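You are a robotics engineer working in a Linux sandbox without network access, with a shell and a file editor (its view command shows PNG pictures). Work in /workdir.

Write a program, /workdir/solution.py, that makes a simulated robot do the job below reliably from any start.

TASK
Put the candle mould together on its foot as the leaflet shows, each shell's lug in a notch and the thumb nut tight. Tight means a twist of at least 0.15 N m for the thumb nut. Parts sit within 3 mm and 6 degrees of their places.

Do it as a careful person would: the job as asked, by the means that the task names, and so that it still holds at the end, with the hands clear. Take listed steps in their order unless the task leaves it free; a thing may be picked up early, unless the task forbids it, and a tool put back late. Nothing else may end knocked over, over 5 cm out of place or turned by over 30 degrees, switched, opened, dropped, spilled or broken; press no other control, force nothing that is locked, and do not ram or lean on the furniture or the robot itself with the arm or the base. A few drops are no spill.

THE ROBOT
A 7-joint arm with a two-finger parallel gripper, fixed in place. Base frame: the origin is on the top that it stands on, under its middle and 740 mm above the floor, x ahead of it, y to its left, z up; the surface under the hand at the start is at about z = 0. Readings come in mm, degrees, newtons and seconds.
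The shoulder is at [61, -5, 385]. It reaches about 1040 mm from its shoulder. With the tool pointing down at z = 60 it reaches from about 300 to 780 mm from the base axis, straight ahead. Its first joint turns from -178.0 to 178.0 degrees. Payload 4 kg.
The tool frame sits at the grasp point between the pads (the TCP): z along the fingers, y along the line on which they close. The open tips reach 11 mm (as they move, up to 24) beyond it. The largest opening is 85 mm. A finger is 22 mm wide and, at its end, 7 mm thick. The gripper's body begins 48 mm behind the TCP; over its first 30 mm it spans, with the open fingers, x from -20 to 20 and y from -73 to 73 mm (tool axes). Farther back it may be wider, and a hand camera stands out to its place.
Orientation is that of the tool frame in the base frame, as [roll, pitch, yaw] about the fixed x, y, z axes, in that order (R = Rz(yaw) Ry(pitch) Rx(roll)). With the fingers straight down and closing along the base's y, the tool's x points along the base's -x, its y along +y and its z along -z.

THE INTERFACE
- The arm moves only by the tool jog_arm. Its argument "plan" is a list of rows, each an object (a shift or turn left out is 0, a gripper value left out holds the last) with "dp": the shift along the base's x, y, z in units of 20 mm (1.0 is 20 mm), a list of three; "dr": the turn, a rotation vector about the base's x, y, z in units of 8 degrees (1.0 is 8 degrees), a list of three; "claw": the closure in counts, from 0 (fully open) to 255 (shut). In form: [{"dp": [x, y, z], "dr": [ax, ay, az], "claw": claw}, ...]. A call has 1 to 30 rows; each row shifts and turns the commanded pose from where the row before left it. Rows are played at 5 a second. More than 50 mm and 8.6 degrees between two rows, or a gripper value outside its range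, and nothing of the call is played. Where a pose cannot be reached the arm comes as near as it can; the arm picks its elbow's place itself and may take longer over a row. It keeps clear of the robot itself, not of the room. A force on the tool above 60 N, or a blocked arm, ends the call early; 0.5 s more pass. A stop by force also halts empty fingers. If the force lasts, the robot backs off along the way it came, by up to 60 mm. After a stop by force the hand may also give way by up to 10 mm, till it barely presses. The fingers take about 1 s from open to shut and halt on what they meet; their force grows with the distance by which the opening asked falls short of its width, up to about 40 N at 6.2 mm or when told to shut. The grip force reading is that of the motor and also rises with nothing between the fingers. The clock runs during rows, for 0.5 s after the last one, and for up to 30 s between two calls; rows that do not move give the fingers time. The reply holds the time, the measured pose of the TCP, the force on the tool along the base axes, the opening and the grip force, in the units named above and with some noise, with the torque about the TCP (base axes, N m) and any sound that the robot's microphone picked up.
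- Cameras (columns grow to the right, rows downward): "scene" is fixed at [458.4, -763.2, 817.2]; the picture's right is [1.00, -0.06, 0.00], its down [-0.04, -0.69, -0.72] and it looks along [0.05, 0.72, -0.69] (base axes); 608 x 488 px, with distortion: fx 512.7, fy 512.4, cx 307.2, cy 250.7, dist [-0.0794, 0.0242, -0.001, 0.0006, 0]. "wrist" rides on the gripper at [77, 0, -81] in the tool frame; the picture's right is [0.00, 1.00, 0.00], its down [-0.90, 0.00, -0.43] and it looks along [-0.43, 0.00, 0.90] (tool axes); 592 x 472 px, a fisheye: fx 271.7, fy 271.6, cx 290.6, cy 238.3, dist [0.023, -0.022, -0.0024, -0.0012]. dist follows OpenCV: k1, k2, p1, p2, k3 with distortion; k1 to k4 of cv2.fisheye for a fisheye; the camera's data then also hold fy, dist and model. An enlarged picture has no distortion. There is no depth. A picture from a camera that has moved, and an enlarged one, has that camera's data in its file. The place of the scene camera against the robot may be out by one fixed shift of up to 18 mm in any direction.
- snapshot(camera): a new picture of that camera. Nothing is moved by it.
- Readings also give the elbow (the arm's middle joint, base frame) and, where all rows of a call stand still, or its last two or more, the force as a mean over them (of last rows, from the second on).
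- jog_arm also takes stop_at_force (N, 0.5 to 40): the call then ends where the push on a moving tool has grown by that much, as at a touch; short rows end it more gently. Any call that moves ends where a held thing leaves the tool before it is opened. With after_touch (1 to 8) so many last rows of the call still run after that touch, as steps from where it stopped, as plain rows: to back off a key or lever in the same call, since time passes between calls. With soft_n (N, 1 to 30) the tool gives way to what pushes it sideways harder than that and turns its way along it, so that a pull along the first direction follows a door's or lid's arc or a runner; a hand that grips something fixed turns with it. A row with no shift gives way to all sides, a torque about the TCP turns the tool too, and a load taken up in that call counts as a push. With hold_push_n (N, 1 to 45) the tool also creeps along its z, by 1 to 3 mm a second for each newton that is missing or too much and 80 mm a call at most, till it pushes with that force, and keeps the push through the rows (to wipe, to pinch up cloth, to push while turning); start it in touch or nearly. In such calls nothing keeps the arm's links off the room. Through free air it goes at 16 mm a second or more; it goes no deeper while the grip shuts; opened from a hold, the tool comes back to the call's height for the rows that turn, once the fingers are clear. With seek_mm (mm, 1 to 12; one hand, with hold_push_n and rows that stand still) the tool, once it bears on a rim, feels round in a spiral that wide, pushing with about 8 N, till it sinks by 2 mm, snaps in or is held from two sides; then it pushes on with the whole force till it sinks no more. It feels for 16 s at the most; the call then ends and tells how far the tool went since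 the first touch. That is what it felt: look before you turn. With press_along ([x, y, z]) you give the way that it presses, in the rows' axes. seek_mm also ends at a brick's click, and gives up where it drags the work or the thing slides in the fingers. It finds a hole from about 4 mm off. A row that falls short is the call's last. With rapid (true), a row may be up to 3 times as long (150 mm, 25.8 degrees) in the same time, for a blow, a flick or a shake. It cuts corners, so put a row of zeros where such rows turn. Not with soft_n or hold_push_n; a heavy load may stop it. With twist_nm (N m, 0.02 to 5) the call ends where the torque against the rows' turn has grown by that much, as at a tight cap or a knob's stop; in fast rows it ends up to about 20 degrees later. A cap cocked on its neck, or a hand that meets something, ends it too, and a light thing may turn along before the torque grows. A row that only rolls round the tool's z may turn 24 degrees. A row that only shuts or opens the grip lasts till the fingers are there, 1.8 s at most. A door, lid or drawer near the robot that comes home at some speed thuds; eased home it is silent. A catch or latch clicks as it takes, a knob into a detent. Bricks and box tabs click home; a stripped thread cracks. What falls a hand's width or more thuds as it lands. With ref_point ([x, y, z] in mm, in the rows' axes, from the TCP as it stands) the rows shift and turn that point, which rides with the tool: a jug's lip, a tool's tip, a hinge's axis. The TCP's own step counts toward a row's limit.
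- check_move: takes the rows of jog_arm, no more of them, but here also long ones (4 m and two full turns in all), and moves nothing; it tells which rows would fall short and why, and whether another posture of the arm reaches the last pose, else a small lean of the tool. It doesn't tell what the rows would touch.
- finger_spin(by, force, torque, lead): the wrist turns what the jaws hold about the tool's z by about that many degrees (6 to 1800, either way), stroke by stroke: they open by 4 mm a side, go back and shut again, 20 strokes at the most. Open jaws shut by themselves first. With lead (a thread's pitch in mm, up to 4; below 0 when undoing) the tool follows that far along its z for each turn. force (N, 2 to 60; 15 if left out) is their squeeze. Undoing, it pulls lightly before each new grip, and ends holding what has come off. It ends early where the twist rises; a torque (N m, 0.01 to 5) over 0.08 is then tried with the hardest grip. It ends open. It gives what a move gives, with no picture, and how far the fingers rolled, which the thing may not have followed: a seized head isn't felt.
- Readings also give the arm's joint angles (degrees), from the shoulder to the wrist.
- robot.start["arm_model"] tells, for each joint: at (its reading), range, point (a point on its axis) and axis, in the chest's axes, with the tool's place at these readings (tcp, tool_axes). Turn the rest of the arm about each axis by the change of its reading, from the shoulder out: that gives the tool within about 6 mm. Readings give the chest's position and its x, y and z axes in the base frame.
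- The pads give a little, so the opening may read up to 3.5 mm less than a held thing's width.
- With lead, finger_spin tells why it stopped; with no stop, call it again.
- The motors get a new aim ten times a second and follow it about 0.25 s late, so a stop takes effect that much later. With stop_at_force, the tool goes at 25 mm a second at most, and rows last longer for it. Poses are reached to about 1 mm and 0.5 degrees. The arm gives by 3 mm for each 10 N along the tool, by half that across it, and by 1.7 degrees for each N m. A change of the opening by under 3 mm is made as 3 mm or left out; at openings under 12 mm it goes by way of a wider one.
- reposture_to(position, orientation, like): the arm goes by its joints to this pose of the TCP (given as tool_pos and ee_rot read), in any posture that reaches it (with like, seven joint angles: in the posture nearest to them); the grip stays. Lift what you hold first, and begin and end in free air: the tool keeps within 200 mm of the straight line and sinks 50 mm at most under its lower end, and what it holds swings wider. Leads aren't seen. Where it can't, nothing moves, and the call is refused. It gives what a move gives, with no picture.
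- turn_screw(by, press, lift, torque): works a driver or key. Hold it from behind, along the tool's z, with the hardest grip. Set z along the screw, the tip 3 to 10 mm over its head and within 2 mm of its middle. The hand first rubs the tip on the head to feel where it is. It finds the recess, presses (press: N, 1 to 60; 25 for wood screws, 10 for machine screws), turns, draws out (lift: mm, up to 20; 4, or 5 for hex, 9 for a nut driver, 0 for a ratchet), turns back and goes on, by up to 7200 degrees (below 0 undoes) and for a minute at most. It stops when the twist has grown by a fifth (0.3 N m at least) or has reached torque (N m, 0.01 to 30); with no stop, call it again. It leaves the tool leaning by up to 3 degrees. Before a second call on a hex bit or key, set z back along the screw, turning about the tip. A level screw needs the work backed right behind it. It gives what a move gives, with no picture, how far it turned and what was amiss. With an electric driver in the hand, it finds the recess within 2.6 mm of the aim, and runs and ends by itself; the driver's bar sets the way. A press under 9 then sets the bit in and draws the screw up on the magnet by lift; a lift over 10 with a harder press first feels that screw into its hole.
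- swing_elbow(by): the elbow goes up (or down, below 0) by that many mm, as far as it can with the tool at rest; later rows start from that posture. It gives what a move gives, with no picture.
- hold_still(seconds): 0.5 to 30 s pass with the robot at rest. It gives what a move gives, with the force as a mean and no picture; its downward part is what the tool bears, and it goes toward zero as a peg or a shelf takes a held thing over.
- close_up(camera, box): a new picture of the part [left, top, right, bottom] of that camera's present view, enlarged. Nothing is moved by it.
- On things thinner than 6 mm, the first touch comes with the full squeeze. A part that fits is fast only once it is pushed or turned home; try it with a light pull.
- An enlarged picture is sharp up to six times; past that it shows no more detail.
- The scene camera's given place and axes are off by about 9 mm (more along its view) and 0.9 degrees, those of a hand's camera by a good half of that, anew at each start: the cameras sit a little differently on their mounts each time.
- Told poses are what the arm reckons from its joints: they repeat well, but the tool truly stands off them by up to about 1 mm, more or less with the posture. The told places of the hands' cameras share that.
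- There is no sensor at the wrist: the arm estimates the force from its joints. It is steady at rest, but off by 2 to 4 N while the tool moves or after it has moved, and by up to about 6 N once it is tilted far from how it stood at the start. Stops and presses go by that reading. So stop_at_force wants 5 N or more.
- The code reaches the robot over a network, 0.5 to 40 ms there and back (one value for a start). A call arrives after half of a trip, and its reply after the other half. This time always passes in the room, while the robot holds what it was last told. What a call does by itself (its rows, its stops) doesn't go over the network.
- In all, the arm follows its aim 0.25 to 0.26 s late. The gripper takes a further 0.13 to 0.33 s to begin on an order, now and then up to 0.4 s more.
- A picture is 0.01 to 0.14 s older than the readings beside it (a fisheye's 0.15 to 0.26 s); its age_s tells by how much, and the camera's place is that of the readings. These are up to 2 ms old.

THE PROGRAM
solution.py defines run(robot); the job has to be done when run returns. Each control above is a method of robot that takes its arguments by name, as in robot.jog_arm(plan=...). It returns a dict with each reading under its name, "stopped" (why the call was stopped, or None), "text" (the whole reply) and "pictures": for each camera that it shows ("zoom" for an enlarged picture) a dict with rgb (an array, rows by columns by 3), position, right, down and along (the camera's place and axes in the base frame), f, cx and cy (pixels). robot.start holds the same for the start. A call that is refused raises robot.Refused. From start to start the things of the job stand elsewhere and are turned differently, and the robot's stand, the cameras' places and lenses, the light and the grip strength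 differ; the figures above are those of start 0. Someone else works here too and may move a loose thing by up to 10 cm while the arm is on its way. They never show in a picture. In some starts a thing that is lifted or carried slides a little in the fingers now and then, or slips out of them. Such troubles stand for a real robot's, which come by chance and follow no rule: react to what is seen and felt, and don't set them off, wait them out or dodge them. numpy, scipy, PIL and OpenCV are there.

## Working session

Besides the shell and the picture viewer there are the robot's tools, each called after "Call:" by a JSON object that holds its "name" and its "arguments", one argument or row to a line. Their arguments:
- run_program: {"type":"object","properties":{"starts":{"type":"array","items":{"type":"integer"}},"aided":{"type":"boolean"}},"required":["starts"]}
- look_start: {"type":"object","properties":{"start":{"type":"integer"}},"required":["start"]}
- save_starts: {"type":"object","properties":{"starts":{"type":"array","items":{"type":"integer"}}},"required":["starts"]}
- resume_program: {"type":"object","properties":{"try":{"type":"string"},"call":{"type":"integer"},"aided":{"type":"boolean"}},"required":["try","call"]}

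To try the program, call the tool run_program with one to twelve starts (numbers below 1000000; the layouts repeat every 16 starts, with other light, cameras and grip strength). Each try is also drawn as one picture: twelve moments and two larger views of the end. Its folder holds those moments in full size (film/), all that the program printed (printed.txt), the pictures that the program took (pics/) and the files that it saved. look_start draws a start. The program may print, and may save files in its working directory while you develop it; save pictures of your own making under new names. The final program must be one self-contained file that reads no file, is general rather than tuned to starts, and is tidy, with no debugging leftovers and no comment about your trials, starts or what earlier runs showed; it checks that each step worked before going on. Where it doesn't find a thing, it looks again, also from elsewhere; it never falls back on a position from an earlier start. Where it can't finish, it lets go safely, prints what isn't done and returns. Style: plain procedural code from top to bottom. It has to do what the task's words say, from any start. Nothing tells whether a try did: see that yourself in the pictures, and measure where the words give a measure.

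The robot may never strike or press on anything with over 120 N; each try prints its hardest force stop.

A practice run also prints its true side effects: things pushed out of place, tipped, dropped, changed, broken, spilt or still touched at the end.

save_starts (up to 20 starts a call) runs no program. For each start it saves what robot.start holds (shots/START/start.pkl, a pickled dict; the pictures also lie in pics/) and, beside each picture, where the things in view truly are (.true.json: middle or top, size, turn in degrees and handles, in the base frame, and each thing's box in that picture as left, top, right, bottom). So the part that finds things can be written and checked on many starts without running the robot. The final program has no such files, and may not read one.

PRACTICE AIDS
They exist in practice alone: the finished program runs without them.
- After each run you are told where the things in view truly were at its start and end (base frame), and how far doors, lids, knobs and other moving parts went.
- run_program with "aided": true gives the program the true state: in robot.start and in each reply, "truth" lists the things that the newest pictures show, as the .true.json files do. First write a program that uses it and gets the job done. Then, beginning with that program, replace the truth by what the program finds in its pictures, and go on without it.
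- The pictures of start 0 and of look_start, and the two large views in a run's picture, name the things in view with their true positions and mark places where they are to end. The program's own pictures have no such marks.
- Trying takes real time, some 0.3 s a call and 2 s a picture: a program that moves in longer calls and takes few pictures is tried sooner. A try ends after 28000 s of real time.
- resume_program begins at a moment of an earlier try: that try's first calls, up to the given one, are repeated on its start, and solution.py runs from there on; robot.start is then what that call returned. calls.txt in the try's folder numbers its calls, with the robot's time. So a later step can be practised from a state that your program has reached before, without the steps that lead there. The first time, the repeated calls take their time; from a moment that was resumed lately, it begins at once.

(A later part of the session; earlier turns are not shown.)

```bash
cd /workdir && cat src/i_see.py src/k_find.py
```

```text
# ---------------------------------------------------------------- measuring

def blockers_for(name, here):
    """The other parts near a place, which may hide some of the named one there."""
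    held = STATE["held"][0] if STATE["held"] else None
    return [(SHAPES[other], pose) for other, pose in STATE["places"].items()
            if other not in (name, held) and other in SHAPES and np.linalg.norm(pose[:3, 3] - here) < 220]


def corners(name, pose):
    low, high = SHAPES[name]["low"], SHAPES[name]["high"]
    return carry(pose, np.stack(np.meshgrid(*zip(low, high)), -1).reshape(-1, 3))


def zoom_on_foot(margin=8.0):
    marks = [[0, 0, ROD_TIP], [45, 0, 13], [-45, 0, 13], [0, 45, 13], [0, -45, 13]]
    return zoom_on(carry(STATE["places"]["foot"], marks), margin)


def move_foot(pose):
    """Notes a new pose for the foot, and so for all that is fitted on it."""
    change = pose @ inverse(STATE["places"]["foot"])
    for name in ["foot"] + STATE["fitted"]:
        STATE["places"][name] = change @ STATE["places"][name]


def foot_in_view(view, reach):
    """The foot's pose as this one view alone tells it, and how well it fits."""
    camera = camera_of(view)
    way = unit(carry(STATE["places"]["foot"], [0, 0, 40]) - camera[:3, 3])
    across = unit(np.cross(way, camera[:3, 1]))
    starts = best_shifts(SHAPES["foot"], STATE["places"]["foot"], [view], reach,
                         axes=np.c_[across, np.cross(way, across)], count=3)
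    return best_of(refine(SHAPES["foot"], start, [view], (15, 15, 15, 0.7, 0.7, 3), 3.0, finest=0.35) for start, _ in starts)


def align_mount(sights):
    """Sets the camera's mount and the foot's pose so that all sights of the foot agree."""
    marks = np.array([[0, 0, ROD_TIP], [0, 0, 90], [40, 0, 22], [-40, 0, 22], [0, 40, 22], [0, -40, 22]])
    foot = STATE["places"]["foot"]

    def unpack(x):
        return MOUNT @ shift(*x[:3]) @ spin(x[3:6]), foot @ shift(*x[6:9]) @ rot_z(x[9])

    def misses(x):
        mount, pose = unpack(x)
        rays = [unit(carry(inverse(view["hand"] @ mount) @ pose, marks)) - unit(carry(seen, marks)) for view, seen in sights]
        return np.r_[np.ravel(rays) / 0.002, x[:3] / 6, x[3:6] / 0.6, (pose[2, 3] - 0.3) / 0.4]

    STATE["mount"], STATE["places"]["foot"] = unpack(least_squares(misses, np.zeros(10), loss="soft_l1").x)


def polish_mount(views):
    """Refines the camera's mount and the foot's pose together on the views' edges; gives the share met."""
    shape = SHAPES["foot"]
    for width in (1.0, 0.6, 0.4, 0.25):
        foot = STATE["places"]["foot"]
        match = gather(shape, foot, views, 2.5 * width, ())
        jacobian = np.c_[match["by_pose"], match["by_mount"]]
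        step = solve_step(match, jacobian, (3, 3, 0.01, 0.01, 0.01, 2, 2, 2, 2, 0.3, 0.3, 0.3), [width] * 6)
        STATE["places"]["foot"] = nudged(foot, step[:6], carry(foot, shape["middle"]))
        STATE["mount"] = STATE["mount"] @ shift(*step[6:9]) @ spin(step[9:])
    return float(agreement(match, jacobian @ step, 0.25)[0].mean())


def calibrate(guess):
    """Looks at the foot from several sides, and so finds it and how the camera sits on the hand."""
    STATE["places"]["foot"], sights = guess, []
    for span, slant, side in ((330, 15, 0), (300, 40, 90), (250, 50, 120), (240, 50, 180), (330, 45, 215),
                              (250, 46, 270), (230, 25, 340)):
        point = carry(STATE["places"]["foot"], [0, 0, 80])
        if not go_to_look(point, [span], [slant], heading(point) + side + np.arange(-40, 41, 10), 20.0):
            continue
        for view in zoom_on_foot(25):
            pose, score = foot_in_view(view, 30 if len(sights) < 3 else 12)
            trace("calibration view", span, slant, side, score, pose[:3, 3])
            if score > 0.3:
                sights.append((view, inverse(camera_of(view)) @ pose))
                align_mount(sights)
    views = [view for view, _ in sights]
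    if len(views) < 3 or polish_mount(views) < 0.3:
        del STATE["places"]["foot"]
        STATE["mount"] = MOUNT
        return False
    foot = STATE["places"]["foot"]
    fits = [refine(SHAPES["foot"], foot @ rot_z(turn), views, (0.3, 0.3, 0.1, 0.01, 0.01, 1), 0.5) for turn in (0, 90)]
    STATE["places"]["foot"] = best_of(fits)[0]
    STATE["level"] = STATE["places"]["foot"][2, 3]
    trace("calibrated", [f[1] for f in fits], STATE["mount"][:3, 3], turn_between(MOUNT, STATE["mount"]), STATE["places"]["foot"][:3, 3], heading(STATE["places"]["foot"][:3, 0]))
    return True


# ---------------------------------------------------------------- finding the things

def survey(attempt):
    """Pictures of all the table from high above; each attempt takes them from other places."""
    here = hand_pose()
    move_to(shift(z=max(min(390 - here[2, 3], 200), 0)) @ here, 200)
    around = own_stand() + [table_top(300)] if "leaflet" not in STATE["places"] else obstacles()
    views = []
    bearings = np.linspace(75, -110, 6) + (0, 18, -18)[attempt % 3]
    for bearing in bearings if heading(here[:3, 3]) > -20 else bearings[::-1]:
        over = rot_z(bearing) @ shift((470, 580, 400)[attempt % 3], 0, 390)
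        joints = postures(np.array([over @ rot_z(side) @ DOWN @ shift(x=-77) for side in (90, -90)]))[1]
        joints = joints[arm_clearance(joints, around) > 0]
        if len(joints) and travel(joints[np.argmin(strain(joints) + distance(joints, joints_now()))], around):
            views.append(snapshot())
    return views


def find_large(kind, views, least):
    """Poses of the large things of a kind whose colours agree at least that well, the best first."""
    spots = pattern_spots(kind, views, 3)
    trace(kind, [(pose[:2, 3], heading(pose[:3, 0]), likeness) for pose, likeness in spots])
    return [shift(z=STATE["level"]) @ pose for pose, likeness in spots if likeness > least]


def find_leaflet(views):
    """Notes how far the table reaches and where the leaflet stands on it."""
    STATE["places"].pop("leaflet", None)
    map_table(views)
    for pose in find_large("leaflet", views, 0.45)[:1]:
        STATE["places"]["leaflet"] = pose


def measure_tray(name, spot):
    """Notes the pose of a tray near a spot, if there is one, and the round pegs on it."""
    views = []
    for _ in range(2):
        views += closer_view(spot[:3, 3], 130, views)
    starts = [fit for turn in (0, 90) for fit in best_shifts(TRAY, spot @ rot_z(turn), views, 12, count=5)]
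    fits = [refine(TRAY, start, views, (3, 3, 0.1, 0.01, 0.01, 2), 2.0, finest=0.5) for start, _ in starts]
    rim, disc = patch(103, 98, rim=1.5) + [0, 0, 9], patch(13, 13, rim=4) + [0, 0, 8]
    tray, score = best_of((pose, score + colour_share(views, "wood", carry(pose, rim))) for pose, score in fits)
    trace(name, score, tray[:3, 3], heading(tray[:3, 0]))
    if score > 0.6:
        STATE["places"][name] = tray
        for turn in (0, 90, 180, 270):
            peg = tray @ rot_z(turn) @ shift(50, 50, 5)
            trace("  peg", colour_share(views, "wood", carry(peg, disc)))
            if colour_share(views, "wood", carry(peg, disc)) > 0.6:
                STATE["places"][f"peg {turn} of {name}"] = peg


def inspect(name, spot):
    """Looks closely at a spot from two sides; gives the pose of the part there, or None if it is not there."""
    shape, views = SHAPES[name], []
    for _ in range(2):
        views += closer_view(np.r_[spot[:2], shape["middle"][2]], shape["reach"] + 30, views)
    blockers = blockers_for(name, spot)
    ring = [spot] + [spot + 26 * rot_z(turn)[:3, 0] for turn in range(0, 360, 60) if "shell" in name]
    rests = PARTS[name]["rests"] + ((20, 40) if "shell" not in name else ())
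    best = None, 0.38
    for rest, spots in [(0, [spot])] + [(rest, ring) for rest in rests if rest or len(ring) > 1]:
        starts = [pose for middle in spots for pose in rest_poses(name, middle, rest, 15 if rest in (0, 95.4, -90) else 20)]
        level = best_fit(shape, starts, views, (4, 4, 1.5, 0.1, 0.1, 8), 18, blockers)
        loose, score = refine(shape, level[0], views, (3, 3, 3, 10, 10, 10), 3.0, blockers, finest=0.3)
        trace("inspect", name, spot[:2], rest, len(spots), level[1], level[0][:3, 3], heading(level[0][:3, 0]), "loose", score, lean(loose))
        best = best_of([best, level, (loose, score - 0.08)])
        if best[1] > (0.5 if "shell" in name else 0.62):
            break
    return best[0]


def find_part(name, views):
    """Notes where a part lies; tells whether it was at any of the places that the views suggest."""
    for spot in part_spots(name, views, 4):
        STATE["tag"] = name + " %.0f %.0f" % tuple(spot[:2])
        pose = inspect(name, spot)
        if pose is not None:
            STATE["places"][name] = pose
            return True
    return False


def views_round(spot):
    """Two wide pictures of the table round a spot."""
    views = []
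    for _ in range(2):
        if go_to_look(np.r_[spot[:2], 0], (340, 400), (10, 25), np.arange(0, 360, 30), 12.0, views):
            views.append(snapshot())
    return views


def search(name):
    """Looks for a part, first round where it was last seen and then all over the table."""
    if name in STATE["lost"] and find_part(name, views_round(STATE["lost"][name])):
        return True
    return any(find_part(name, survey(attempt)) for attempt in (1, 2, 0))


def learn_scene():
    """Finds all that is on the table; gives the names of what could not be found."""
    places, views = STATE["places"], []
    for attempt in range(3):
        STATE["tag"] = "survey"
        views += survey(attempt)
        balance_colours(views)
        find_leaflet(views)
        STATE["tag"] = "cal"
        if ("leaflet" in places or attempt == 2) and any(calibrate(foot) for foot in find_large("foot", views, 0.35)):
            break
    else:
        return ["foot"]
    find_leaflet(views)
    map_cloth(views)
    STATE["tag"] = "tray"
    for number, spot in enumerate(find_large("tray", views, 0.5)):
        measure_tray(f"tray {number}", spot)
    order = sorted(PARTS, key=lambda name: ("shell" in name) + 2 * (name == "thumb nut"))
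    missing = [name for name in order if not find_part(name, views)]
    return [name for name in missing if not search(name)]
```

```bash
cd /workdir && cat src/m_work.py; cat dev/hooks.py dev/load.py dev/p2.py
```

```text
# ---------------------------------------------------------------- taking and holding

def forget(name, pose):
    """Notes that a part is no longer where it was thought to be."""
    STATE["places"].pop(name, None)
    STATE["lost"][name] = carry(pose, SHAPES[name]["middle"])
    STATE["held"] = None


def hand_for(part):
    """The hand's pose that puts the held part in that pose."""
    return part @ inverse(STATE["held"][1])


def held_pose():
    return hand_pose() @ STATE["held"][1]


def still_held():
    """Whether the part is still between the fingers; forgets its place if it is not."""
    if STATE["held"] and STATE["reading"].get("stopped"):
        call("hold_still", seconds=1.0)
    if STATE["held"] and (opening() < STATE["grasp"]["width"] - 9 or STATE["reading"]["grasp_force"] < 5):
        print(f"The {STATE['held'][0]} is not in the fingers.")
        trace("LOST", opening(), STATE["reading"]["grasp_force"], held_pose()[:3, 3])
        forget(STATE["held"][0], held_pose())
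    return STATE["held"] is not None


def look_in_hand():
    """Measures anew how the held part sits in the fingers; tells whether it could be made out."""
    if not still_held():
        return False
    name, place = STATE["held"]
    shape = SHAPES[name]
    squash = np.diag([1, min((opening() + 0.6) / PARTS[name]["width"], 1) if name == "plug" else 1, 1, 1])
    views = zoom_on(corners(name, held_pose()), 8)
    for view in views:
        view["blockers"].pop()
    hand = hand_pose()
    axes, slack = hand[:3, :3], (3, 0.7, 3, 0.7, 4, 2)
    pose, score = refine(shape, hand @ place @ squash, views, slack, 2.0, axes=axes, finest=0.2)
    if score < 0.55:
        swung = [hand @ shift(z=12) @ rot_y(angle) @ shift(z=-12) @ place @ squash for angle in range(-40, 41, 10)]
        starts = [fit for start in swung for fit in best_shifts(shape, start, views, 14, axes=axes[:, ::2], count=2)]
        starts.sort(key=lambda fit: -fit[1])
        fits = [refine(shape, start, views, slack, 2.0, axes=axes, finest=0.2) for start, _ in starts[:5]]
        trace("  wide", score, [f[1] for f in fits])
        pose, score = best_of([(pose, score)] + [(other, share - 0.05) for other, share in fits])
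    change = inverse(hand) @ pose @ inverse(squash)
    trace("in hand", name, score, carry(change, shape["middle"]) - carry(place, shape["middle"]), turn_between(place, change), "w", opening(), STATE["reading"]["grasp_force"])
    if score > 0.3:
        STATE["held"] = name, change
    return score > 0.3


def check_place(name, views):
    """Refits a part near its noted pose; tells whether the newest view shows it there."""
    shape, pose = SHAPES[name], STATE["places"][name]
    blockers = blockers_for(name, pose[:3, 3])
    sway = 0.1 if lean(pose) < 2 else 2.0
    fits = [refine(shape, pose, views, (2, 2, 1, sway, sway, 3), 1.5, blockers)]
    if fits[0][1] < 0.5:
        fits.append(best_fit(shape, [pose], views, (2, 2, 1, sway, sway, 3), 8, blockers, 0.25))
    pose = best_of(fits)[0]
    score = refine(shape, pose, views[-1:], (0.3, 0.3, 0.3, 0.1, 0.1, 0.3), 0.5, blockers)[1]
    trace("part", name, [f[1] for f in fits], score, pose[:3, 3] - STATE["places"][name][:3, 3], pose[:3, 3], heading(pose[:3, 0]))
    if score > 0.3:
        STATE["places"][name] = pose
    return score > 0.3


def withdraw(hand, stops):
    """Takes the hand out along the stops of a way, from as high as it stands."""
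    for stop in stops:
        if hand[2, 3] + stop[2] > hand_pose()[2, 3] + 2:
            move_to(shift(*stop) @ hand, 80) or move_to(shift(*stop) @ hand, 80)


def take(name, plan):
    """Grips a part and lifts it; tells whether it is in the fingers."""
    grasp, way = plan["grasp"], plan["pick"]
    STATE["places"][name], STATE["grasp"] = way["part"], grasp
    set_opening(grasp["open"])
    if not travel(way["joints"], obstacles()):
        return False
    views, there = [], True
    for stop in way["stops"][:1:-1]:
        there = there and move_to(shift(*stop) @ STATE["places"][name] @ grasp["tool"], 70)
        views += zoom_on(corners(name, STATE["places"][name]), 10) if there else []
        there = there and check_place(name, views)
    hand = STATE["places"][name] @ grasp["tool"]
    there = there and move_to(shift(*way["stops"][2]) @ hand, 25) and feel_to(hand, 20) < 3
    if there:
        place = inverse(hand_pose()) @ STATE["places"][name]
        set_opening(0)
        trace("gripped", opening(), STATE["reading"]["grasp_force"], STATE["reading"]["wrist_force"])
        there = -7 < opening() - grasp["width"] < 2.5
        if there:
            STATE["held"] = name, place
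        else:
            set_opening(grasp["open"])
    withdraw(hand, way["stops"][2:])
    if not there:
        print(f"The {name} was not where it had been seen.")
        forget(name, STATE["places"][name])
    return there and still_held()


def feel_to(target, speed, force=9.0):
    """A guarded move that gives up at a lasting touch; gives how far short of the target it ends."""
    for _ in range(4):
        start = hand_pose()[:3, 3]
        if move_to(target, speed, stop_at_force=force) or np.linalg.norm(hand_pose()[:3, 3] - start) < 2.0:
            break
        if STATE["held"] and not still_held():
            break
    trace("  feel", hand_pose()[:3, 3] - target[:3, 3], STATE["reading"]["wrist_force"], STATE["reading"].get("stopped"))
    return float(np.linalg.norm(hand_pose()[:3, 3] - target[:3, 3]))


def as_held():
    """The grasp as the part now sits in the fingers."""
    return dict(STATE["grasp"], tool=inverse(STATE["held"][1]))


def nearest_ways(ways):
    return sorted(ways, key=lambda way: way["cost"] + distance(way["joints"], joints_now()))[:3]


def lay_down(name, planned=()):
    """Lays the held part on a free spot of the table, upright if the grasp allows it."""
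    spots = free_spots(name)
    choices = (resting_ways(name, as_held(), rest, spots) for rest in PARTS[name]["rests"])
    for way in list(planned) or nearest_ways(next(filter(None, choices), [])):
        if still_held() and travel(way["joints"], obstacles()) and still_held():
            look_in_hand()
            if still_held():
                hand = hand_for(way["part"])
                move_to(shift(*way["stops"][2]) @ hand, 70)
                feel_to(hand, 15, 6.0)
                set_opening(STATE["grasp"]["open"])
                withdraw(hand, way["stops"][2:])
                forget(name, way["part"])


# ---------------------------------------------------------------- fitting

def measure_foot(views):
    """Refits the foot, with all that is on it; tells whether the views show it."""
    shape, foot = SHAPES["foot"], STATE["places"]["foot"]
    blockers = blockers_for("foot", foot[:3, 3])
    fits = [refine(shape, foot, views, (3, 3, 1, 0.15, 0.15, 1), 1.5, blockers)]
    if fits[0][1] < 0.4:
        fits.append(best_fit(shape, [foot @ rot_z(turn) for turn in (0, -5, 5)], views, (3, 3, 1, 0.15, 0.15, 3), 12, blockers, 0.25))
    pose, score = best_of(fits)
    trace("foot", [f[1] for f in fits], pose[:3, 3] - foot[:3, 3], heading(pose[:3, 0]), "tip", carry(pose, [0, 0, ROD_TIP]))
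    if score > 0.25:
        move_foot(pose)
    return score > 0.25


def line_up(name, way):
    """Holds the part over its seat after looking at the foot and into the hand; gives the seat, or None."""
    on_foot = inverse(STATE["places"]["foot"]) @ way["part"]
    if not (travel(way["joints"], obstacles()) and still_held()):
        return None
    views = zoom_on_foot()
    move_to(shift(*way["stops"][-2] - way["stops"][-1]) @ hand_pose(), 100)
    if not (still_held() and measure_foot(views + zoom_on_foot())):
        return None
    seat = STATE["places"]["foot"] @ on_foot
    move_to(hand_for(shift(*way["stops"][2]) @ seat), 80)
    return seat if look_in_hand() else None


def path_down(name):
    """Legs from over the rod to where a part is let go: shift along its x, height over its seat, and speed."""
    entry = PARTS[name]["entry"] - PARTS[name]["seat"]
    if "shell" in name:
        return [(4, entry, 25), (1.5, entry - 3, 20), (0.3, 17, 20), (0.1, 0, 10)]
    end = {"plug": 7.5, "thumb nut": 6.0}.get(name, 0.0)
    middle = [(0, entry - 15, 10), (0, end + 16, 25)] if entry - end > 35 else []
    return [(0, entry, 25), (0, entry - 3, 20)] + middle + [(0, end, 4 if name == "thumb nut" else 10)]


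def lower(name, seat, error):
    """Lowers the held part to its seat, off by a small error; tells whether it got there."""
    legs = path_down(name)
    for k, (out, height, speed) in enumerate(legs):
        target = hand_for(seat @ shift(out + error[0], error[1], height))
        short = feel_to(target, speed, 6.0 if name == "thumb nut" else 12.0 if name == "plug" and k > 2 else 9.0)
        if not still_held() or short > (2.5 if k + 1 == len(legs) else 4.0):
            return False
        if k == 0 and height + PARTS[name]["seat"] < ROD_TIP and not look_in_hand():
            return False
        if k == 1:
            settle_at(target, 20)
    return True


def press_plug(seat, tilt):
    """Pushes the plug home with the finger tips on either side of the rod."""
    set_opening(16)
    feel_to(seat @ grasp_pose(14.5 + pad_drop(tilt), tilt, 18), 8, 20.0)
    move_to(seat @ grasp_pose(36 + pad_drop(tilt), tilt, 18), 40)
    set_opening(40)


def seat_error(name, seat):
    """Looks at a fitted part from the side; gives its pose against its seat, or None if it is not near there."""
    shape, views = SHAPES[name], []
    point = carry(seat, shape["middle"])
    sides = heading(seat[:3, 0]) + np.arange(-60, 61, 20) if "shell" in name else np.arange(0, 360, 20)
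    blockers = [(SHAPES["foot"], STATE["places"]["foot"])] + [(SHAPES[other], STATE["places"][other]) for other in STATE["fitted"] if other != name]
    for _ in range(2):
        if go_to_look(point, (210, 260), (30, 40) if name == "plug" else (50, 62), sides, 15.0, views):
            views += zoom_on(corners(name, seat), 14)
        fits = [refine(shape, shift(z=rise) @ seat, views, (1, 1, 3, 2, 2, 3), 2.0, blockers, finest=0.3) for rise in (0, 3, 6, 10)]
        pose, score = best_of(fits)
        error = inverse(seat) @ pose
        trace("CHECK", name, [f[1] for f in fits], error[:3, 3], "lean", lean(error), "yaw", heading(error[:3, 0]))
        if score > 0.4:
            return error
    return None


def fit(name, plan):
    """Brings the held part to its seat and lets it go; gives the seat, or None if it did not go in."""
    errors = [(0, 0), (0, 0), (0.7, 0), (-0.7, 0), (0, 0.7), (0, -0.7)]
    for error in errors:
        if not look_in_hand():
            return None
        slide = inverse(plan["grasp"]["tool"]) @ as_held()["tool"]
        ways = nearest_ways(fitting_ways(name, as_held()))
        if not ways and np.linalg.norm(slide[:3, 3]) < 3 and lean(slide) < 5:
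            ways = [plan["drop"]]
        if not ways:
            return None
        way = ways[0]
        seat = line_up(name, way)
        if seat is None:
            if still_held():
                continue
            return None
        hand = hand_for(seat)
        done = lower(name, seat, error)
        if done:
            set_opening(STATE["grasp"]["open"])
            STATE["held"] = None
            if name == "plug":
                move_to(shift(z=22) @ hand_pose(), 40)
                press_plug(seat, plan["grasp"]["tilt"])
        withdraw(hand, way["stops"][1:3] * ([0, 0, 1] if done else 1))
        if done:
            return seat
    return None


def assemble(name):
    """Takes a part to its seat, by way of the table where one grasp does not do; tells whether it sits there."""
    for _ in range(8):
        if name not in STATE["places"] and not search(name):
            return False
        STATE["tag"] = name
        plan = next_plan(name)
        if plan is None:
            forget(name, STATE["places"][name])
            continue
        trace("plan", name, plan["rest"], plan["cost"], plan["grasp"]["tilt"], plan["pick"]["joints"], plan["drop"]["joints"])
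        if not take(name, plan):
            continue
        seat = fit(name, plan) if plan["rest"] is None else None
        if STATE["held"]:
            lay_down(name, [] if plan["rest"] is None else [plan["drop"]])
            if STATE["held"]:
                return False
        if seat is not None:
            STATE["places"][name] = seat
            STATE["fitted"].append(name)
            STATE["tag"] = "check " + name
            if seat_error(name, seat @ shift(z=6.5 * (name == "thumb nut"))) is not None or True:
                return True
    return False


# ---------------------------------------------------------------- tightening the nut

def over_nut(height):
    """Brings the open fingers round the nut, with the wrist free to turn; tells whether that worked."""
    grasp = grasps("thumb nut")[0]
    seats = twins("thumb nut", STATE["places"]["thumb nut"] @ shift(z=height))
    set_opening(grasp["open"])
    ways = picking_ways("thumb nut", seats, grasp)
    ways.sort(key=lambda way: way["cost"] + abs(way["joints"][6]) / 60 + distance(way["joints"], joints_now()) / 2)
    for way in ways[:3]:
        if travel(way["joints"], obstacles()):
            hand = way["part"] @ grasp["tool"]
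            move_to(shift(z=25) @ hand, 60)
            pose, score = refine(SHAPES["thumb nut"], way["part"], zoom_on(corners("thumb nut", way["part"]), 10), (1, 1, 0.5, 0.1, 0.1, 0.1), 1.0, blockers_for("thumb nut", hand[:3, 3]))
            trace("nut from above", score, pose[:3, 3] - way["part"][:3, 3], joints_now())
            return feel_to(hand, 15) < 1.5
    return False


def tighten():
    """Screws the nut down until the twist rises; tells whether it is tight."""
    if not over_nut(6.5):
        return False
    for _ in range(8):
        reply = call("finger_spin", by=1800, force=15, torque=0.3, lead=0.8)
        trace(reply["text"].replace("\n", " | "))
        if reply["stopped"] and "twist" in reply["stopped"]:
            return True
    return False

import pickle as _pk, time as _tm
import sys as _sys, resource as _rs
_TR=_sys.stdout if 'OFFLINE' in globals() else open('trace.txt','w')
_LOG=[]; _T0=_tm.process_time()
def _r(x):
    if isinstance(x,(np.ndarray,float,np.floating)): return np.round(x,2).tolist()
    if isinstance(x,(list,tuple)): return [_r(y) for y in x]
    return x
def trace(*a):
    print('[%.0f c%d cpu%.0f]'%(STATE['reading']['time'],STATE.get('calls',0),_tm.process_time()-_T0),*[_r(x) for x in a],file=_TR,flush=True)
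_call=call
def call(name,**k):
    r=_call(name,**k); STATE['calls']=STATE.get('calls',0)+1
    if r.get('stopped'): trace('STOPPED',name,r['stopped'])
    if 'sound' in r or 'heard' in r.get('text',''): trace('TEXT',[l for l in r['text'].split('\n') if 'sound' in l or 'heard' in l])
    return r
def keep_view(view):
    _log({'pic':{k:v for k,v in view.items() if k not in('blockers','slopes','layers')},'tag':STATE.get('tag',''),'pos':STATE['reading']['tool_pos'],'rot':STATE['reading']['ee_rot'],'q':STATE['reading']['joint angles'],'mount':STATE['mount'].copy(),'t':STATE['reading']['time'],'places':dict(STATE['places']),'held':STATE['held'],'calls':STATE.get('calls',0)})
def _log(e):
    with open('views.pkl','ab') as f: _pk.dump(e,f)
def save_log(): pass
def save_state(tag):
    _pk.dump({k:v for k,v in STATE.items() if k not in('robot','hand points','lens','reading','slopes')},open('state_%s.pkl'%tag,'wb')); trace('saved',tag)
def begin(robot):
    STATE.clear(); STATE.update(robot=robot,reading=robot.start,held=None,bias=np.zeros(6),mount=MOUNT.copy(),places={},fitted=[],clutter=[],level=0.0,top=None,balance=np.ones(3),slopes=[],lost={},grasp=None)
    if 'arm_model' in robot.start: STATE['lens']=robot.start['pictures']['wrist']; read_arm(robot.start)
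def truth_pose(t): return shift(t['centre'][0],t['centre'][1],t['foot_top_z'][0])@rot_z(t['yaw'])
_NAMES={'mould foot':'foot','seal plug':'plug','wide blue band':'blue band','narrow yellow band':'yellow band','pouring collar':'collar','wick bar':'wick bar','thumb nut':'thumb nut','candle mould leaflet':'leaflet'}
def truth_world(truth):
    P=STATE['places']
    for t in truth:
        n=t['name']
        if 'size' not in t: STATE['clutter'].append(post(shift(*t['centre'][:2]),110,0,110,0,'shirt')); continue
        if n=='mould shell': P['second shell' if 'first shell' in P else 'first shell']=truth_pose(t)@shift(-15)
        elif 'tray' in n: P['tray 2' if 'tray 1' in P else 'tray 1']=truth_pose(t)
        elif n in _NAMES: P[_NAMES[n]]=truth_pose(t)
        else: print('unknown',t)
OFFLINE=True
import glob as _g, json, time
for _f in sorted(_g.glob('/workdir/src/[a-z]_*.py'))+['/workdir/dev/hooks.py','/workdir/dev/vis.py']: exec(compile(open(_f).read(),_f,'exec'))
NOM=MOUNT
def trace(*a): print(*[_r(x) for x in a],flush=True)
def logview(e):
    v=toview(e); v['blockers']=finger_blockers(v['hand'],e['pic'].get('width',e.get('w',85)))
    if e.get('held'): v['blockers']=v['blockers']+[(SHAPES[e['held'][0]],v['hand']@e['held'][1])]
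    return v
class FakeRobot: pass
def fake(s):
    r=FakeRobot(); r.start=pickle.load(open(f'/workdir/shots/{s}/start.pkl','rb')); begin(r); return r
def all_truth(s):
    out={}
    for k in range(s%16,64,16):
        for cam in('scene','wrist'):
            f=f'/workdir/shots/{k}/pics/000_{cam}.true.json'
            if os.path.exists(f):
                for t in json.load(open(f))['things']: out.setdefault((t['name'],round(t['centre'][0]/20),round(t['centre'][1]/20)),t)
    return list(out.values())
def load_survey(run,s,calibrated=True):
    r=fake(s if os.path.exists(f'/workdir/shots/{s}') else s%16); d=f'/workdir/runs/{run}_start{s}'
    if calibrated and os.path.exists(d+'/state_cal.pkl'): STATE['mount']=pickle.load(open(d+'/state_cal.pkl','rb'))['mount']
    L=load_log(d); return L,[logview(e) for e in L if e['tag']=='survey']
def truth_places(s):
    keep=STATE['places'],STATE['clutter']; STATE['places'],STATE['clutter']={},[]
    truth_world(all_truth(s)); out=STATE['places']; STATE['places'],STATE['clutter']=keep; return out
exec(open('/workdir/dev/load.py').read())
import glob
for s in map(int,sys.argv[1:]):
    fake(s%16); d=sorted(glob.glob('/workdir/runs/*_start%d/state_found.pkl'%s))[-1]; S=pickle.load(open(d,'rb')); STATE.update(S)
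    print('start',s); t0=time.time()
    for n in PARTS:
        if n=='first shell': order_shells()
        for k in range(3):
            t=time.time(); p=next_plan(n)
            if p: print('  %-12s rest %s cost %.1f tilt %.0f w %.0f pick %.1f drop %.1f'%(n,p['rest'],p['cost'],p['grasp']['tilt'],p['grasp']['width'],p['pick']['cost'],p['drop']['cost']),'%.1fs'%(time.time()-t)) if p['cost']>6.5 or p['rest'] is not None else 0
            else: print('  %-12s NONE %.1fs'%(n,time.time()-t),STATE['places'][n][:3,3])
            STATE['places'][n]=p['drop']['part'] if p else seat_poses(n)[0]
            if not p or p['rest'] is None: break
        STATE['fitted'].append(n)
    print('  total %.0fs'%(time.time()-t0))
```

```bash
cd /workdir && cat src/d_fit.py src/j_map.py
```

```text
# ---------------------------------------------------------------- pictures and edge fitting

def to_pixels(view, points):
    """Pixel places of points given in the camera's frame."""
    x, y, z = points[..., 0], points[..., 1], points[..., 2]
    if view.get("model") == "fisheye":
        radius = np.hypot(x, y) + 1e-9
        angle = np.arctan2(radius, z)
        scale = angle * np.polyval(np.r_[view["dist"][::-1], 1], angle ** 2) / radius
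    else:
        scale = 1 / np.maximum(z, 1.0)
    return np.stack([x * scale * view["f"] + view["cx"], y * scale * view.get("fy", view["f"]) + view["cy"]], -1)


def camera_of(view):
    return view["hand"] @ STATE["mount"]


def in_frame(view, pixels, margin=3):
    rows, columns = view["rgb"].shape[:2]
    u, v = pixels[..., 0], pixels[..., 1]
    good = (u > margin) & (v > margin) & (u < columns - 1 - margin) & (v < rows - 1 - margin)
    if view.get("model") == "fisheye":
        good &= np.hypot(u - view["cx"], v - view["cy"]) < 1.03 * view["f"]
    return good


def slopes(view, blur):
    """Gradients of the picture's three channels, in units of a just clear edge."""
    blur = min((1.0, 1.6, 2.5, 4.0), key=lambda level: abs(level - blur))
    store = STATE["slopes"]
    found = [entry for entry in store if entry[0] is view and entry[1] == blur]
    if not found:
        smooth = cv2.GaussianBlur(np.log(view["rgb"].astype(np.float32) + 40), (0, 0), blur)
        across, down = (cv2.Sobel(smooth, cv2.CV_32F, *way, ksize=1) * (1.25 * blur) for way in ((1, 0), (0, 1)))
        grain = np.median(np.sqrt((across ** 2 + down ** 2).sum(2))[::3, ::3])
        level = np.float32(0.035 + 1.5 * min(grain, 0.05))
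        found = [(view, blur, (across / level, down / level))]
        store[:] = store[-7:] + found
    return found[0][2]


def edge_matches(view, points, tangents, reach, pivot):
    """For each model point the picture's edges across it, and how poses move it across.

    Gives the edges' offsets in mm, their strengths from 0 to 1, and the offset's
    derivatives by the thing's pose and by the camera's mount.
    """
    camera = camera_of(view)
    local = carry(inverse(camera), points)
    pixels = to_pixels(view, local)
    bend = np.stack([(to_pixels(view, local + 0.1 * axis) - pixels) / 0.1 for axis in np.eye(3)], -1)
    along = np.einsum("nij,nj->ni", bend, tangents @ camera[:3, :3])
    normal = unit(np.c_[-along[:, 1], along[:, 0]])
    pull = np.einsum("ni,nij->nj", normal, bend)
    density = np.linalg.norm(pull, axis=1)
    keep = in_frame(view, pixels) & (local[:, 2] > 20) & (np.linalg.norm(along, axis=1) > 0.2 * density)
    if keep.sum() < 3:
        return None
    points, local, pixels, normal, density = (a[keep] for a in (points, local, pixels, normal, density))
    pull = pull[keep] / density[:, None]
    span = max(reach * np.median(density), 3.0)
    stride = max(span / 24, 0.7)
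    steps = np.arange(-np.ceil(span / stride) - 1, np.ceil(span / stride) + 2) * stride
    spots = (pixels[:, None] + normal[:, None] * steps[None, :, None]).astype(np.float32)
    across, down = (cv2.remap(image, spots[..., 0], spots[..., 1], cv2.INTER_LINEAR)
                    for image in slopes(view, max(1.1 * stride, 0.14 * np.median(density))))
    nx, ny = normal[:, 0, None, None], normal[:, 1, None, None]
    steep = np.sqrt(((across * nx + down * ny) ** 2).sum(2))
    power = np.maximum(steep ** 2 - 5 * ((across * ny - down * nx) ** 2).sum(2), 0)[:, 1:-1]
    before, here, after = steep[:, :-2], steep[:, 1:-1], steep[:, 2:]
    strength = np.where((here > before) & (here >= after), power / (power + 1), 0)
    offset = steps[1:-1] + stride * 0.5 * (before - after) / np.minimum(before - 2 * here + after, -1e-6)
    best = np.argsort(-strength, 1)[:, :6]
    strength = np.take_along_axis(strength, best, 1)
    offset = np.where(strength > 0, np.take_along_axis(offset, best, 1), 0) / density[:, None]
    world = pull @ camera[:3, :3].T
    degree = np.pi / 180
    return {"offset": offset, "strength": strength, "pixel": 1 / density, "keep": keep,
            "by_pose": np.c_[world, np.cross(points - pivot, world) * degree],
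            "by_mount": -np.c_[pull, np.cross(local, pull) * degree]}


def agreement(match, moved, width):
    """How well each point meets an edge after moving by that much, and where that edge is."""
    width = np.maximum(width, 0.7 * match["pixel"])[:, None]
    vote = match["strength"] * np.exp(-0.5 * ((match["offset"] - moved[..., None]) / width) ** 2)
    best = vote.argmax(-1)
    return vote.max(-1), match["offset"][np.arange(len(width)), best]


def gather(shape, pose, views, reach, blockers, every=1):
    pivot = carry(pose, shape["middle"])
    found = []
    for view in views:
        edges = seen_edges(shape, pose, camera_of(view)[:3, 3], list(blockers) + view.get("blockers", []), every)
        match = edge_matches(view, *edges, reach, pivot)
        if match:
            match.pop("keep")
            found.append(match)
    return {key: np.concatenate([match[key] for match in found]) for key in found[0]} if found else None


def solve_step(match, jacobian, slack, widths, start=None, anchor=0.0):
    """Least-squares step that lays the points on edges; slack is the spread allowed to each unknown."""
    step = np.zeros(jacobian.shape[1]) if start is None else start
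    stiff = 1 / np.asarray(slack, float) ** 2
    for width in widths:
        weight, offset = agreement(match, jacobian @ step, width)
        weight = weight / (np.maximum(width, match["pixel"]) * 2) ** 2
        step = np.linalg.solve(jacobian.T * weight @ jacobian + np.diag(stiff),
                               jacobian.T @ (weight * offset) - stiff * anchor)
    return step



def refine(shape, pose, views, slack, reach, blockers=(), axes=np.eye(3), finest=0.25):
    """The pose that lays the shape on the views' edges, and the share of its edges that are met.

    slack is the spread allowed to shifts along and turns about the axes; reach is how far off it may start.
    """
    basis, total = np.kron(np.eye(2), axes), np.zeros(6)
    widths = np.geomspace(max(reach, 0.5), finest, 3 + int(np.log2(max(reach, 0.5) / finest)))
    for width in widths:
        match = gather(shape, pose, views, 2.5 * width, blockers, 2 if width > 1 else 1)
        if match is None or len(match["pixel"]) < 15:
            return pose, 0.0
        jacobian = match["by_pose"] @ basis
        step = solve_step(match, jacobian, slack, [width] * 5, anchor=total)
        pose, total = nudged(pose, basis @ step, carry(pose, shape["middle"])), total + step
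    return pose, float(agreement(match, jacobian @ step, finest)[0].mean())


def best_shifts(shape, pose, views, reach, blockers=(), axes=np.eye(3)[:, :2], count=1):
    """The poses, shifted along two axes by up to reach, at which the most edges are met, with their shares."""
    match = gather(shape, pose, views, 1.3 * reach, blockers, 3)
    if match is None:
        return [(pose, 0.0)]
    grid = np.stack(np.meshgrid(*[np.linspace(-reach, reach, 25)] * 2), -1) @ axes.T
    score = agreement(match, grid @ match["by_pose"][:, :3].T, reach / 14)[0].mean(-1)
    peaks = np.flatnonzero(score == ndimage.maximum_filter(score, 3))
    peaks = peaks[np.argsort(-score.ravel()[peaks])[:count]]
    return [(shift(*grid.reshape(-1, 3)[k]) @ pose, score.flat[k]) for k in peaks]


def best_of(fits):
    return max(fits, key=lambda fit: fit[1])


def best_fit(shape, starts, views, slack, reach, blockers=(), finest=0.3):
    """The best fit that can be had from these poses, which may be off along the table by up to reach."""
    rough = [fit for start in starts for fit in best_shifts(shape, start, views, reach, blockers, count=2)]
    rough.sort(key=lambda fit: -fit[1])
    return best_of(refine(shape, pose, views, slack, 2.0, blockers, finest=finest) for pose, _ in rough[:min(2 + len(starts) // 5, 8)])



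# ---------------------------------------------------------------- the table seen from above

STEP = 4.0
GROUND = np.stack(np.meshgrid(np.arange(-320, 1000, STEP), np.arange(-760, 760, STEP), [0.0]), -1)[:, :, 0]

# Middle and half width of the hue, then the ranges of saturation and of brightness.
COLOURS = {"bluish": (199, 25, 0.12, 0.6, 0.2, 9), "table": (199, 12, 0.15, 0.5, 0.15, 9),
           "white": (0, 180, 0, 0.15, 0.5, 9), "dark": (0, 180, 0, 0.2, 0.08, 0.42), "wood": (37, 10, 0.2, 0.7, 0.3, 9),
           "cloth": (336, 20, 0.2, 0.9, 0.2, 9), "plug": (7, 10, 0.5, 1, 0.25, 9), "blue band": (224, 15, 0.42, 1, 0.1, 9),
           "yellow band": (53, 12, 0.3, 1, 0.3, 9), "collar": (120, 36, 0.25, 1, 0.12, 9),
           "wick bar": (23, 8, 0.35, 1, 0.2, 9), "thumb nut": (47, 15, 0.35, 1, 0.15, 9)}
TABLE_TINT = np.array([0.82, 1.04, 1.14])


def coloured(view, colour):
    """Which pixels have that colour; "odd" asks for sharp edges and for all that is neither table nor tray."""
    if colour == "odd":
        across, down = slopes(view, 1.0)
        busy = cv2.dilate(np.clip(np.sqrt((across ** 2 + down ** 2).sum(2)) - 0.7, 0, 1), np.ones((3, 3)))
        return np.maximum(busy, 1 - coloured(view, "table") - coloured(view, "white"))
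    balanced = cv2.GaussianBlur(view["rgb"], (0, 0), 0.7) * np.float32(STATE["balance"] / 255)
    hue, purity, value = cv2.split(cv2.cvtColor(balanced, cv2.COLOR_RGB2HSV))
    middle, half, *bounds = COLOURS[colour]
    return ((np.abs(wrapped(hue - middle)) <= half) & (purity >= bounds[0]) & (purity <= bounds[1])
            & (value >= bounds[2]) & (value <= bounds[3])).astype(np.float32)


def balance_colours(views):
    """Takes out the camera's colour cast by the table's known tint."""
    pixels = np.vstack([view["rgb"][coloured(view, "bluish") > 0] for view in views]).astype(np.float32)
    if len(pixels):
        STATE["balance"] = TABLE_TINT / np.median(pixels / pixels.mean(1, keepdims=True), 0)


def colour_share(views, colour, points):
    """The share of the points that have that colour, in the view where it is greatest."""
    shares = [0.0]
    for view in views:
        pixels = to_pixels(view, carry(inverse(camera_of(view)), points))
        columns, rows = np.round(pixels[in_frame(view, pixels)]).astype(int).T
        shares.append(coloured(view, colour)[rows, columns].sum() / len(points))
    return float(max(shares))


def cell_of(points):
    return (np.asarray(points)[..., :2] - GROUND[0, 0, :2]) / STEP


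def hull_points(body, margin):
    """Corners of a block or a post, grown by a margin."""
    if "radius" in body:
        angle = np.linspace(-np.pi, np.pi, 13) / (2 if body["cut"] else 1)
        rim = np.c_[np.cos(angle), np.sin(angle)] * (body["radius"] + margin) - [margin * body["cut"], 0]
        local = np.vstack([np.c_[rim, np.full(13, height)] for height in body["span"]])
    else:
        local = body["middle"] + (body["half"] + margin) * (2 * np.indices((2, 2, 2)).reshape(3, -1).T - 1)
    return carry(inverse(body["back"]), local)


def ground_pixels(view):
    """Where the view shows each cell of the table's plane, and how sharply."""
    local = carry(inverse(camera_of(view)), GROUND)
    pixels = to_pixels(view, local).astype(np.float32)
    sharpness = np.clip(camera_of(view)[2, 3] / np.linalg.norm(local, axis=-1), 0, 1) ** 3
    return pixels, (in_frame(view, pixels) * sharpness).astype(np.float32)


def ground_layer(view, colour):
    """The view's pixels of a colour as they lie in the table's plane."""
    return cv2.remap(cv2.GaussianBlur(coloured(view, colour), (0, 0), 1.0), ground_pixels(view)[0], None, cv2.INTER_LINEAR)


def open_ground(view, margin):
    """How well the view sees each cell of the table's plane past the fingers and the known bodies."""
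    eye = camera_of(view)[:3, 3]
    weight = ground_pixels(view)[1]
    hulls = [hull_points(block(view["hand"] @ place, -half, half, 0), margin) for place, half in hand_boxes(view["width"])[:12]]
    hulls += [hull_points(body, margin) for body in obstacles() if body["name"] not in ("table", "unknown", "cloth")]
    for points in hulls:
        scale = eye[2] / np.maximum(eye[2] - points[:, 2:], 5.0)
        cv2.fillConvexPoly(weight, cv2.convexHull(np.round(cell_of(eye + (points - eye) * scale)).astype(np.int32)), 0)
    if "leaflet" in STATE["places"]:
        weight *= STATE["top"]
    if STATE["clutter"]:
        weight *= cv2.dilate(cv2.blur(ground_layer(view, "cloth"), (3, 3)), np.ones((7, 7))) < 0.7
    return weight


def at_height(view, layer, height):
    """A layer of the table's plane as it lies in a plane that much higher."""
    eye = camera_of(view)[:3, 3]
    scale = eye[2] / max(eye[2] - height, 20)
    return cv2.warpAffine(layer, np.c_[scale * np.eye(2), (1 - scale) * cell_of(eye)], layer.shape[::-1],
                          flags=cv2.INTER_LINEAR | cv2.WARP_INVERSE_MAP)


def shares_of(views, margin, colour, heights, unseen=0.0):
    """For each height and cell, the share of the views that show the colour at that height over the cell."""
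    total = np.full((len(heights),) + GROUND.shape[:2], 0.1, np.float32)
    seen = total * unseen
    for view in views:
        weight = open_ground(view, margin)
        layer = weight * ground_layer(view, colour)
        seen += np.array([at_height(view, layer, height) for height in heights])
        total += np.array([at_height(view, weight, height) for height in heights])
    return seen / total


def peaks_of(score, apart, count):
    """Rows and columns of a layer's highest peaks."""
    rows, columns = np.nonzero((score == ndimage.maximum_filter(score, int(2 * apart / STEP) + 1)) & (score > 0))
    return [(rows[k], columns[k]) for k in np.argsort(-score[rows, columns])[:count]]


def map_table(views):
    """Notes how far the table's top reaches."""
    blue = cv2.erode((shares_of(views, 15, "table", [0])[0] > 0.5).astype(np.uint8), np.ones((5, 5)))
    labels, _ = ndimage.label(blue)
    large = np.bincount(labels.ravel())[labels] > 200
    top = np.zeros(blue.shape, np.uint8)
    if (blue & large).any():
        cv2.fillConvexPoly(top, cv2.convexHull(cv2.findNonZero(blue & large)), 1)
    STATE["top"] = cv2.dilate(top, np.ones((5, 5))) > 0


def patch(half_x, half_y, y=0.0, rim=1000.0):
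    """Points that fill a rectangle, or only a rim of it."""
    points = np.stack(np.meshgrid(np.arange(-half_x, half_x + 1, 2.0), np.arange(-half_y, half_y + 1, 2.0), [0]), -1).reshape(-1, 3)
    return points[(np.abs(points[:, :2]) > [half_x - rim, half_y - rim]).any(1)] + [0, y, 0]


# What large things look like from above: colour, height, weight and where, and the turn after which they repeat.
PATTERNS = {
    "leaflet": ([(colour, z, weight, patch(206, 4, 0.53 * z - 96)) for z in (14, 130, 250)
                 for colour, weight in (("white", 0.2), ("table", -0.5))]
                + [("table", 0, 0.3, patch(210, 8, -108)),
                   ("table", 0, 0.3, patch(232, 50, -46)[np.abs(patch(232, 50)[:, 0]) > 214])], 360),
    "foot": ([("dark", 13, 1.0, patch(54, 54, rim=24)), ("dark", 13, -1.0, patch(80, 80, rim=18))], 90),
    "tray": ([("white", 5, 0.7, patch(96, 92, rim=50)), ("table", 0, 0.3, patch(124, 120, rim=14)),
              ("white", 5, -0.5, patch(124, 120, rim=14))], 90),
}


def pattern_spots(kind, views, count):
    """The likeliest poses of a large thing, each with how well the colours agree."""
    marks, period = PATTERNS[kind]
    layers = [shares_of(views, 10, colour, [height], 0.3)[0] for colour, height, _, _ in marks]
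    turns = np.arange(0, period, 3.0)
    best, which = np.full(GROUND.shape[:2], -9.0), np.zeros(GROUND.shape[:2])
    for turn in turns:
        score = 0
        for layer, (_, _, weight, points) in zip(layers, marks):
            cells = np.round(carry(rot_z(turn), points)[:, :2] / STEP).astype(int)
            half = np.abs(cells).max()
            kernel = np.zeros((2 * half + 1, 2 * half + 1), np.float32)
            np.add.at(kernel, (half + cells[:, 1], half + cells[:, 0]), weight / len(cells))
            score = score + cv2.filter2D(layer, -1, kernel)
        best, which = np.maximum(best, score), np.where(score > best, turn, which)
    return [(shift(*GROUND[cell]) @ rot_z(which[cell]), best[cell]) for cell in peaks_of(best * STATE["top"], 80, count)]


def map_cloth(views):
    """Notes the room that cloth on the table takes up, as a field of distances to it."""
    STATE["clutter"] = []
    solid = shares_of(views, 6, "cloth", np.arange(4, 124, 8)).T > 0.65
    solid &= ndimage.binary_opening(solid[..., :3].any(-1) & STATE["top"].T, np.ones((5, 5)))[..., None]
    if solid.sum() > 300:
        solid = np.maximum.accumulate(solid[..., ::-1], -1)[..., ::-1]
        cells = np.argwhere(solid.any(-1))
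        (x0, y0), (x1, y1) = cells.min(0), cells.max(0) + 1
        room = np.pad(~solid[x0:x1, y0:y1], ((10, 10), (10, 10), (0, 5)), constant_values=True)
        cell = np.array([STEP, STEP, 8.0])
        STATE["clutter"] = [{"name": "cloth", "back": inverse(shift(*GROUND[y0, x0] + [-10, -10, 0.5] * cell)), "cell": cell,
                             "field": ndimage.distance_transform_edt(room, cell), "margin": 4.0}]


def part_spots(name, views, count):
    """The likeliest places on the table for a part that none of the known things accounts for."""
    if "shell" in name:
        score = shares_of(views, 5, "odd", (5, 55, 105), 0.2).sum(0)
    else:
        score = shares_of(views, 5, name, [SHAPES[name]["middle"][2] + 4])[0]
        score += shares_of(views, 5, "odd", [12])[0] * (0.5 if name == "thumb nut" else 0.02)
    size = min(SHAPES[name]["reach"], 25)
    score = cv2.GaussianBlur(score * STATE["top"], (0, 0), 0.85 * size / STEP)
    trace(name, "spots", [(GROUND[cell][:2], score[cell]) for cell in peaks_of(score, size, count)])
    return [GROUND[cell] for cell in peaks_of(score, size, count) if score[cell] > 0.03]
```

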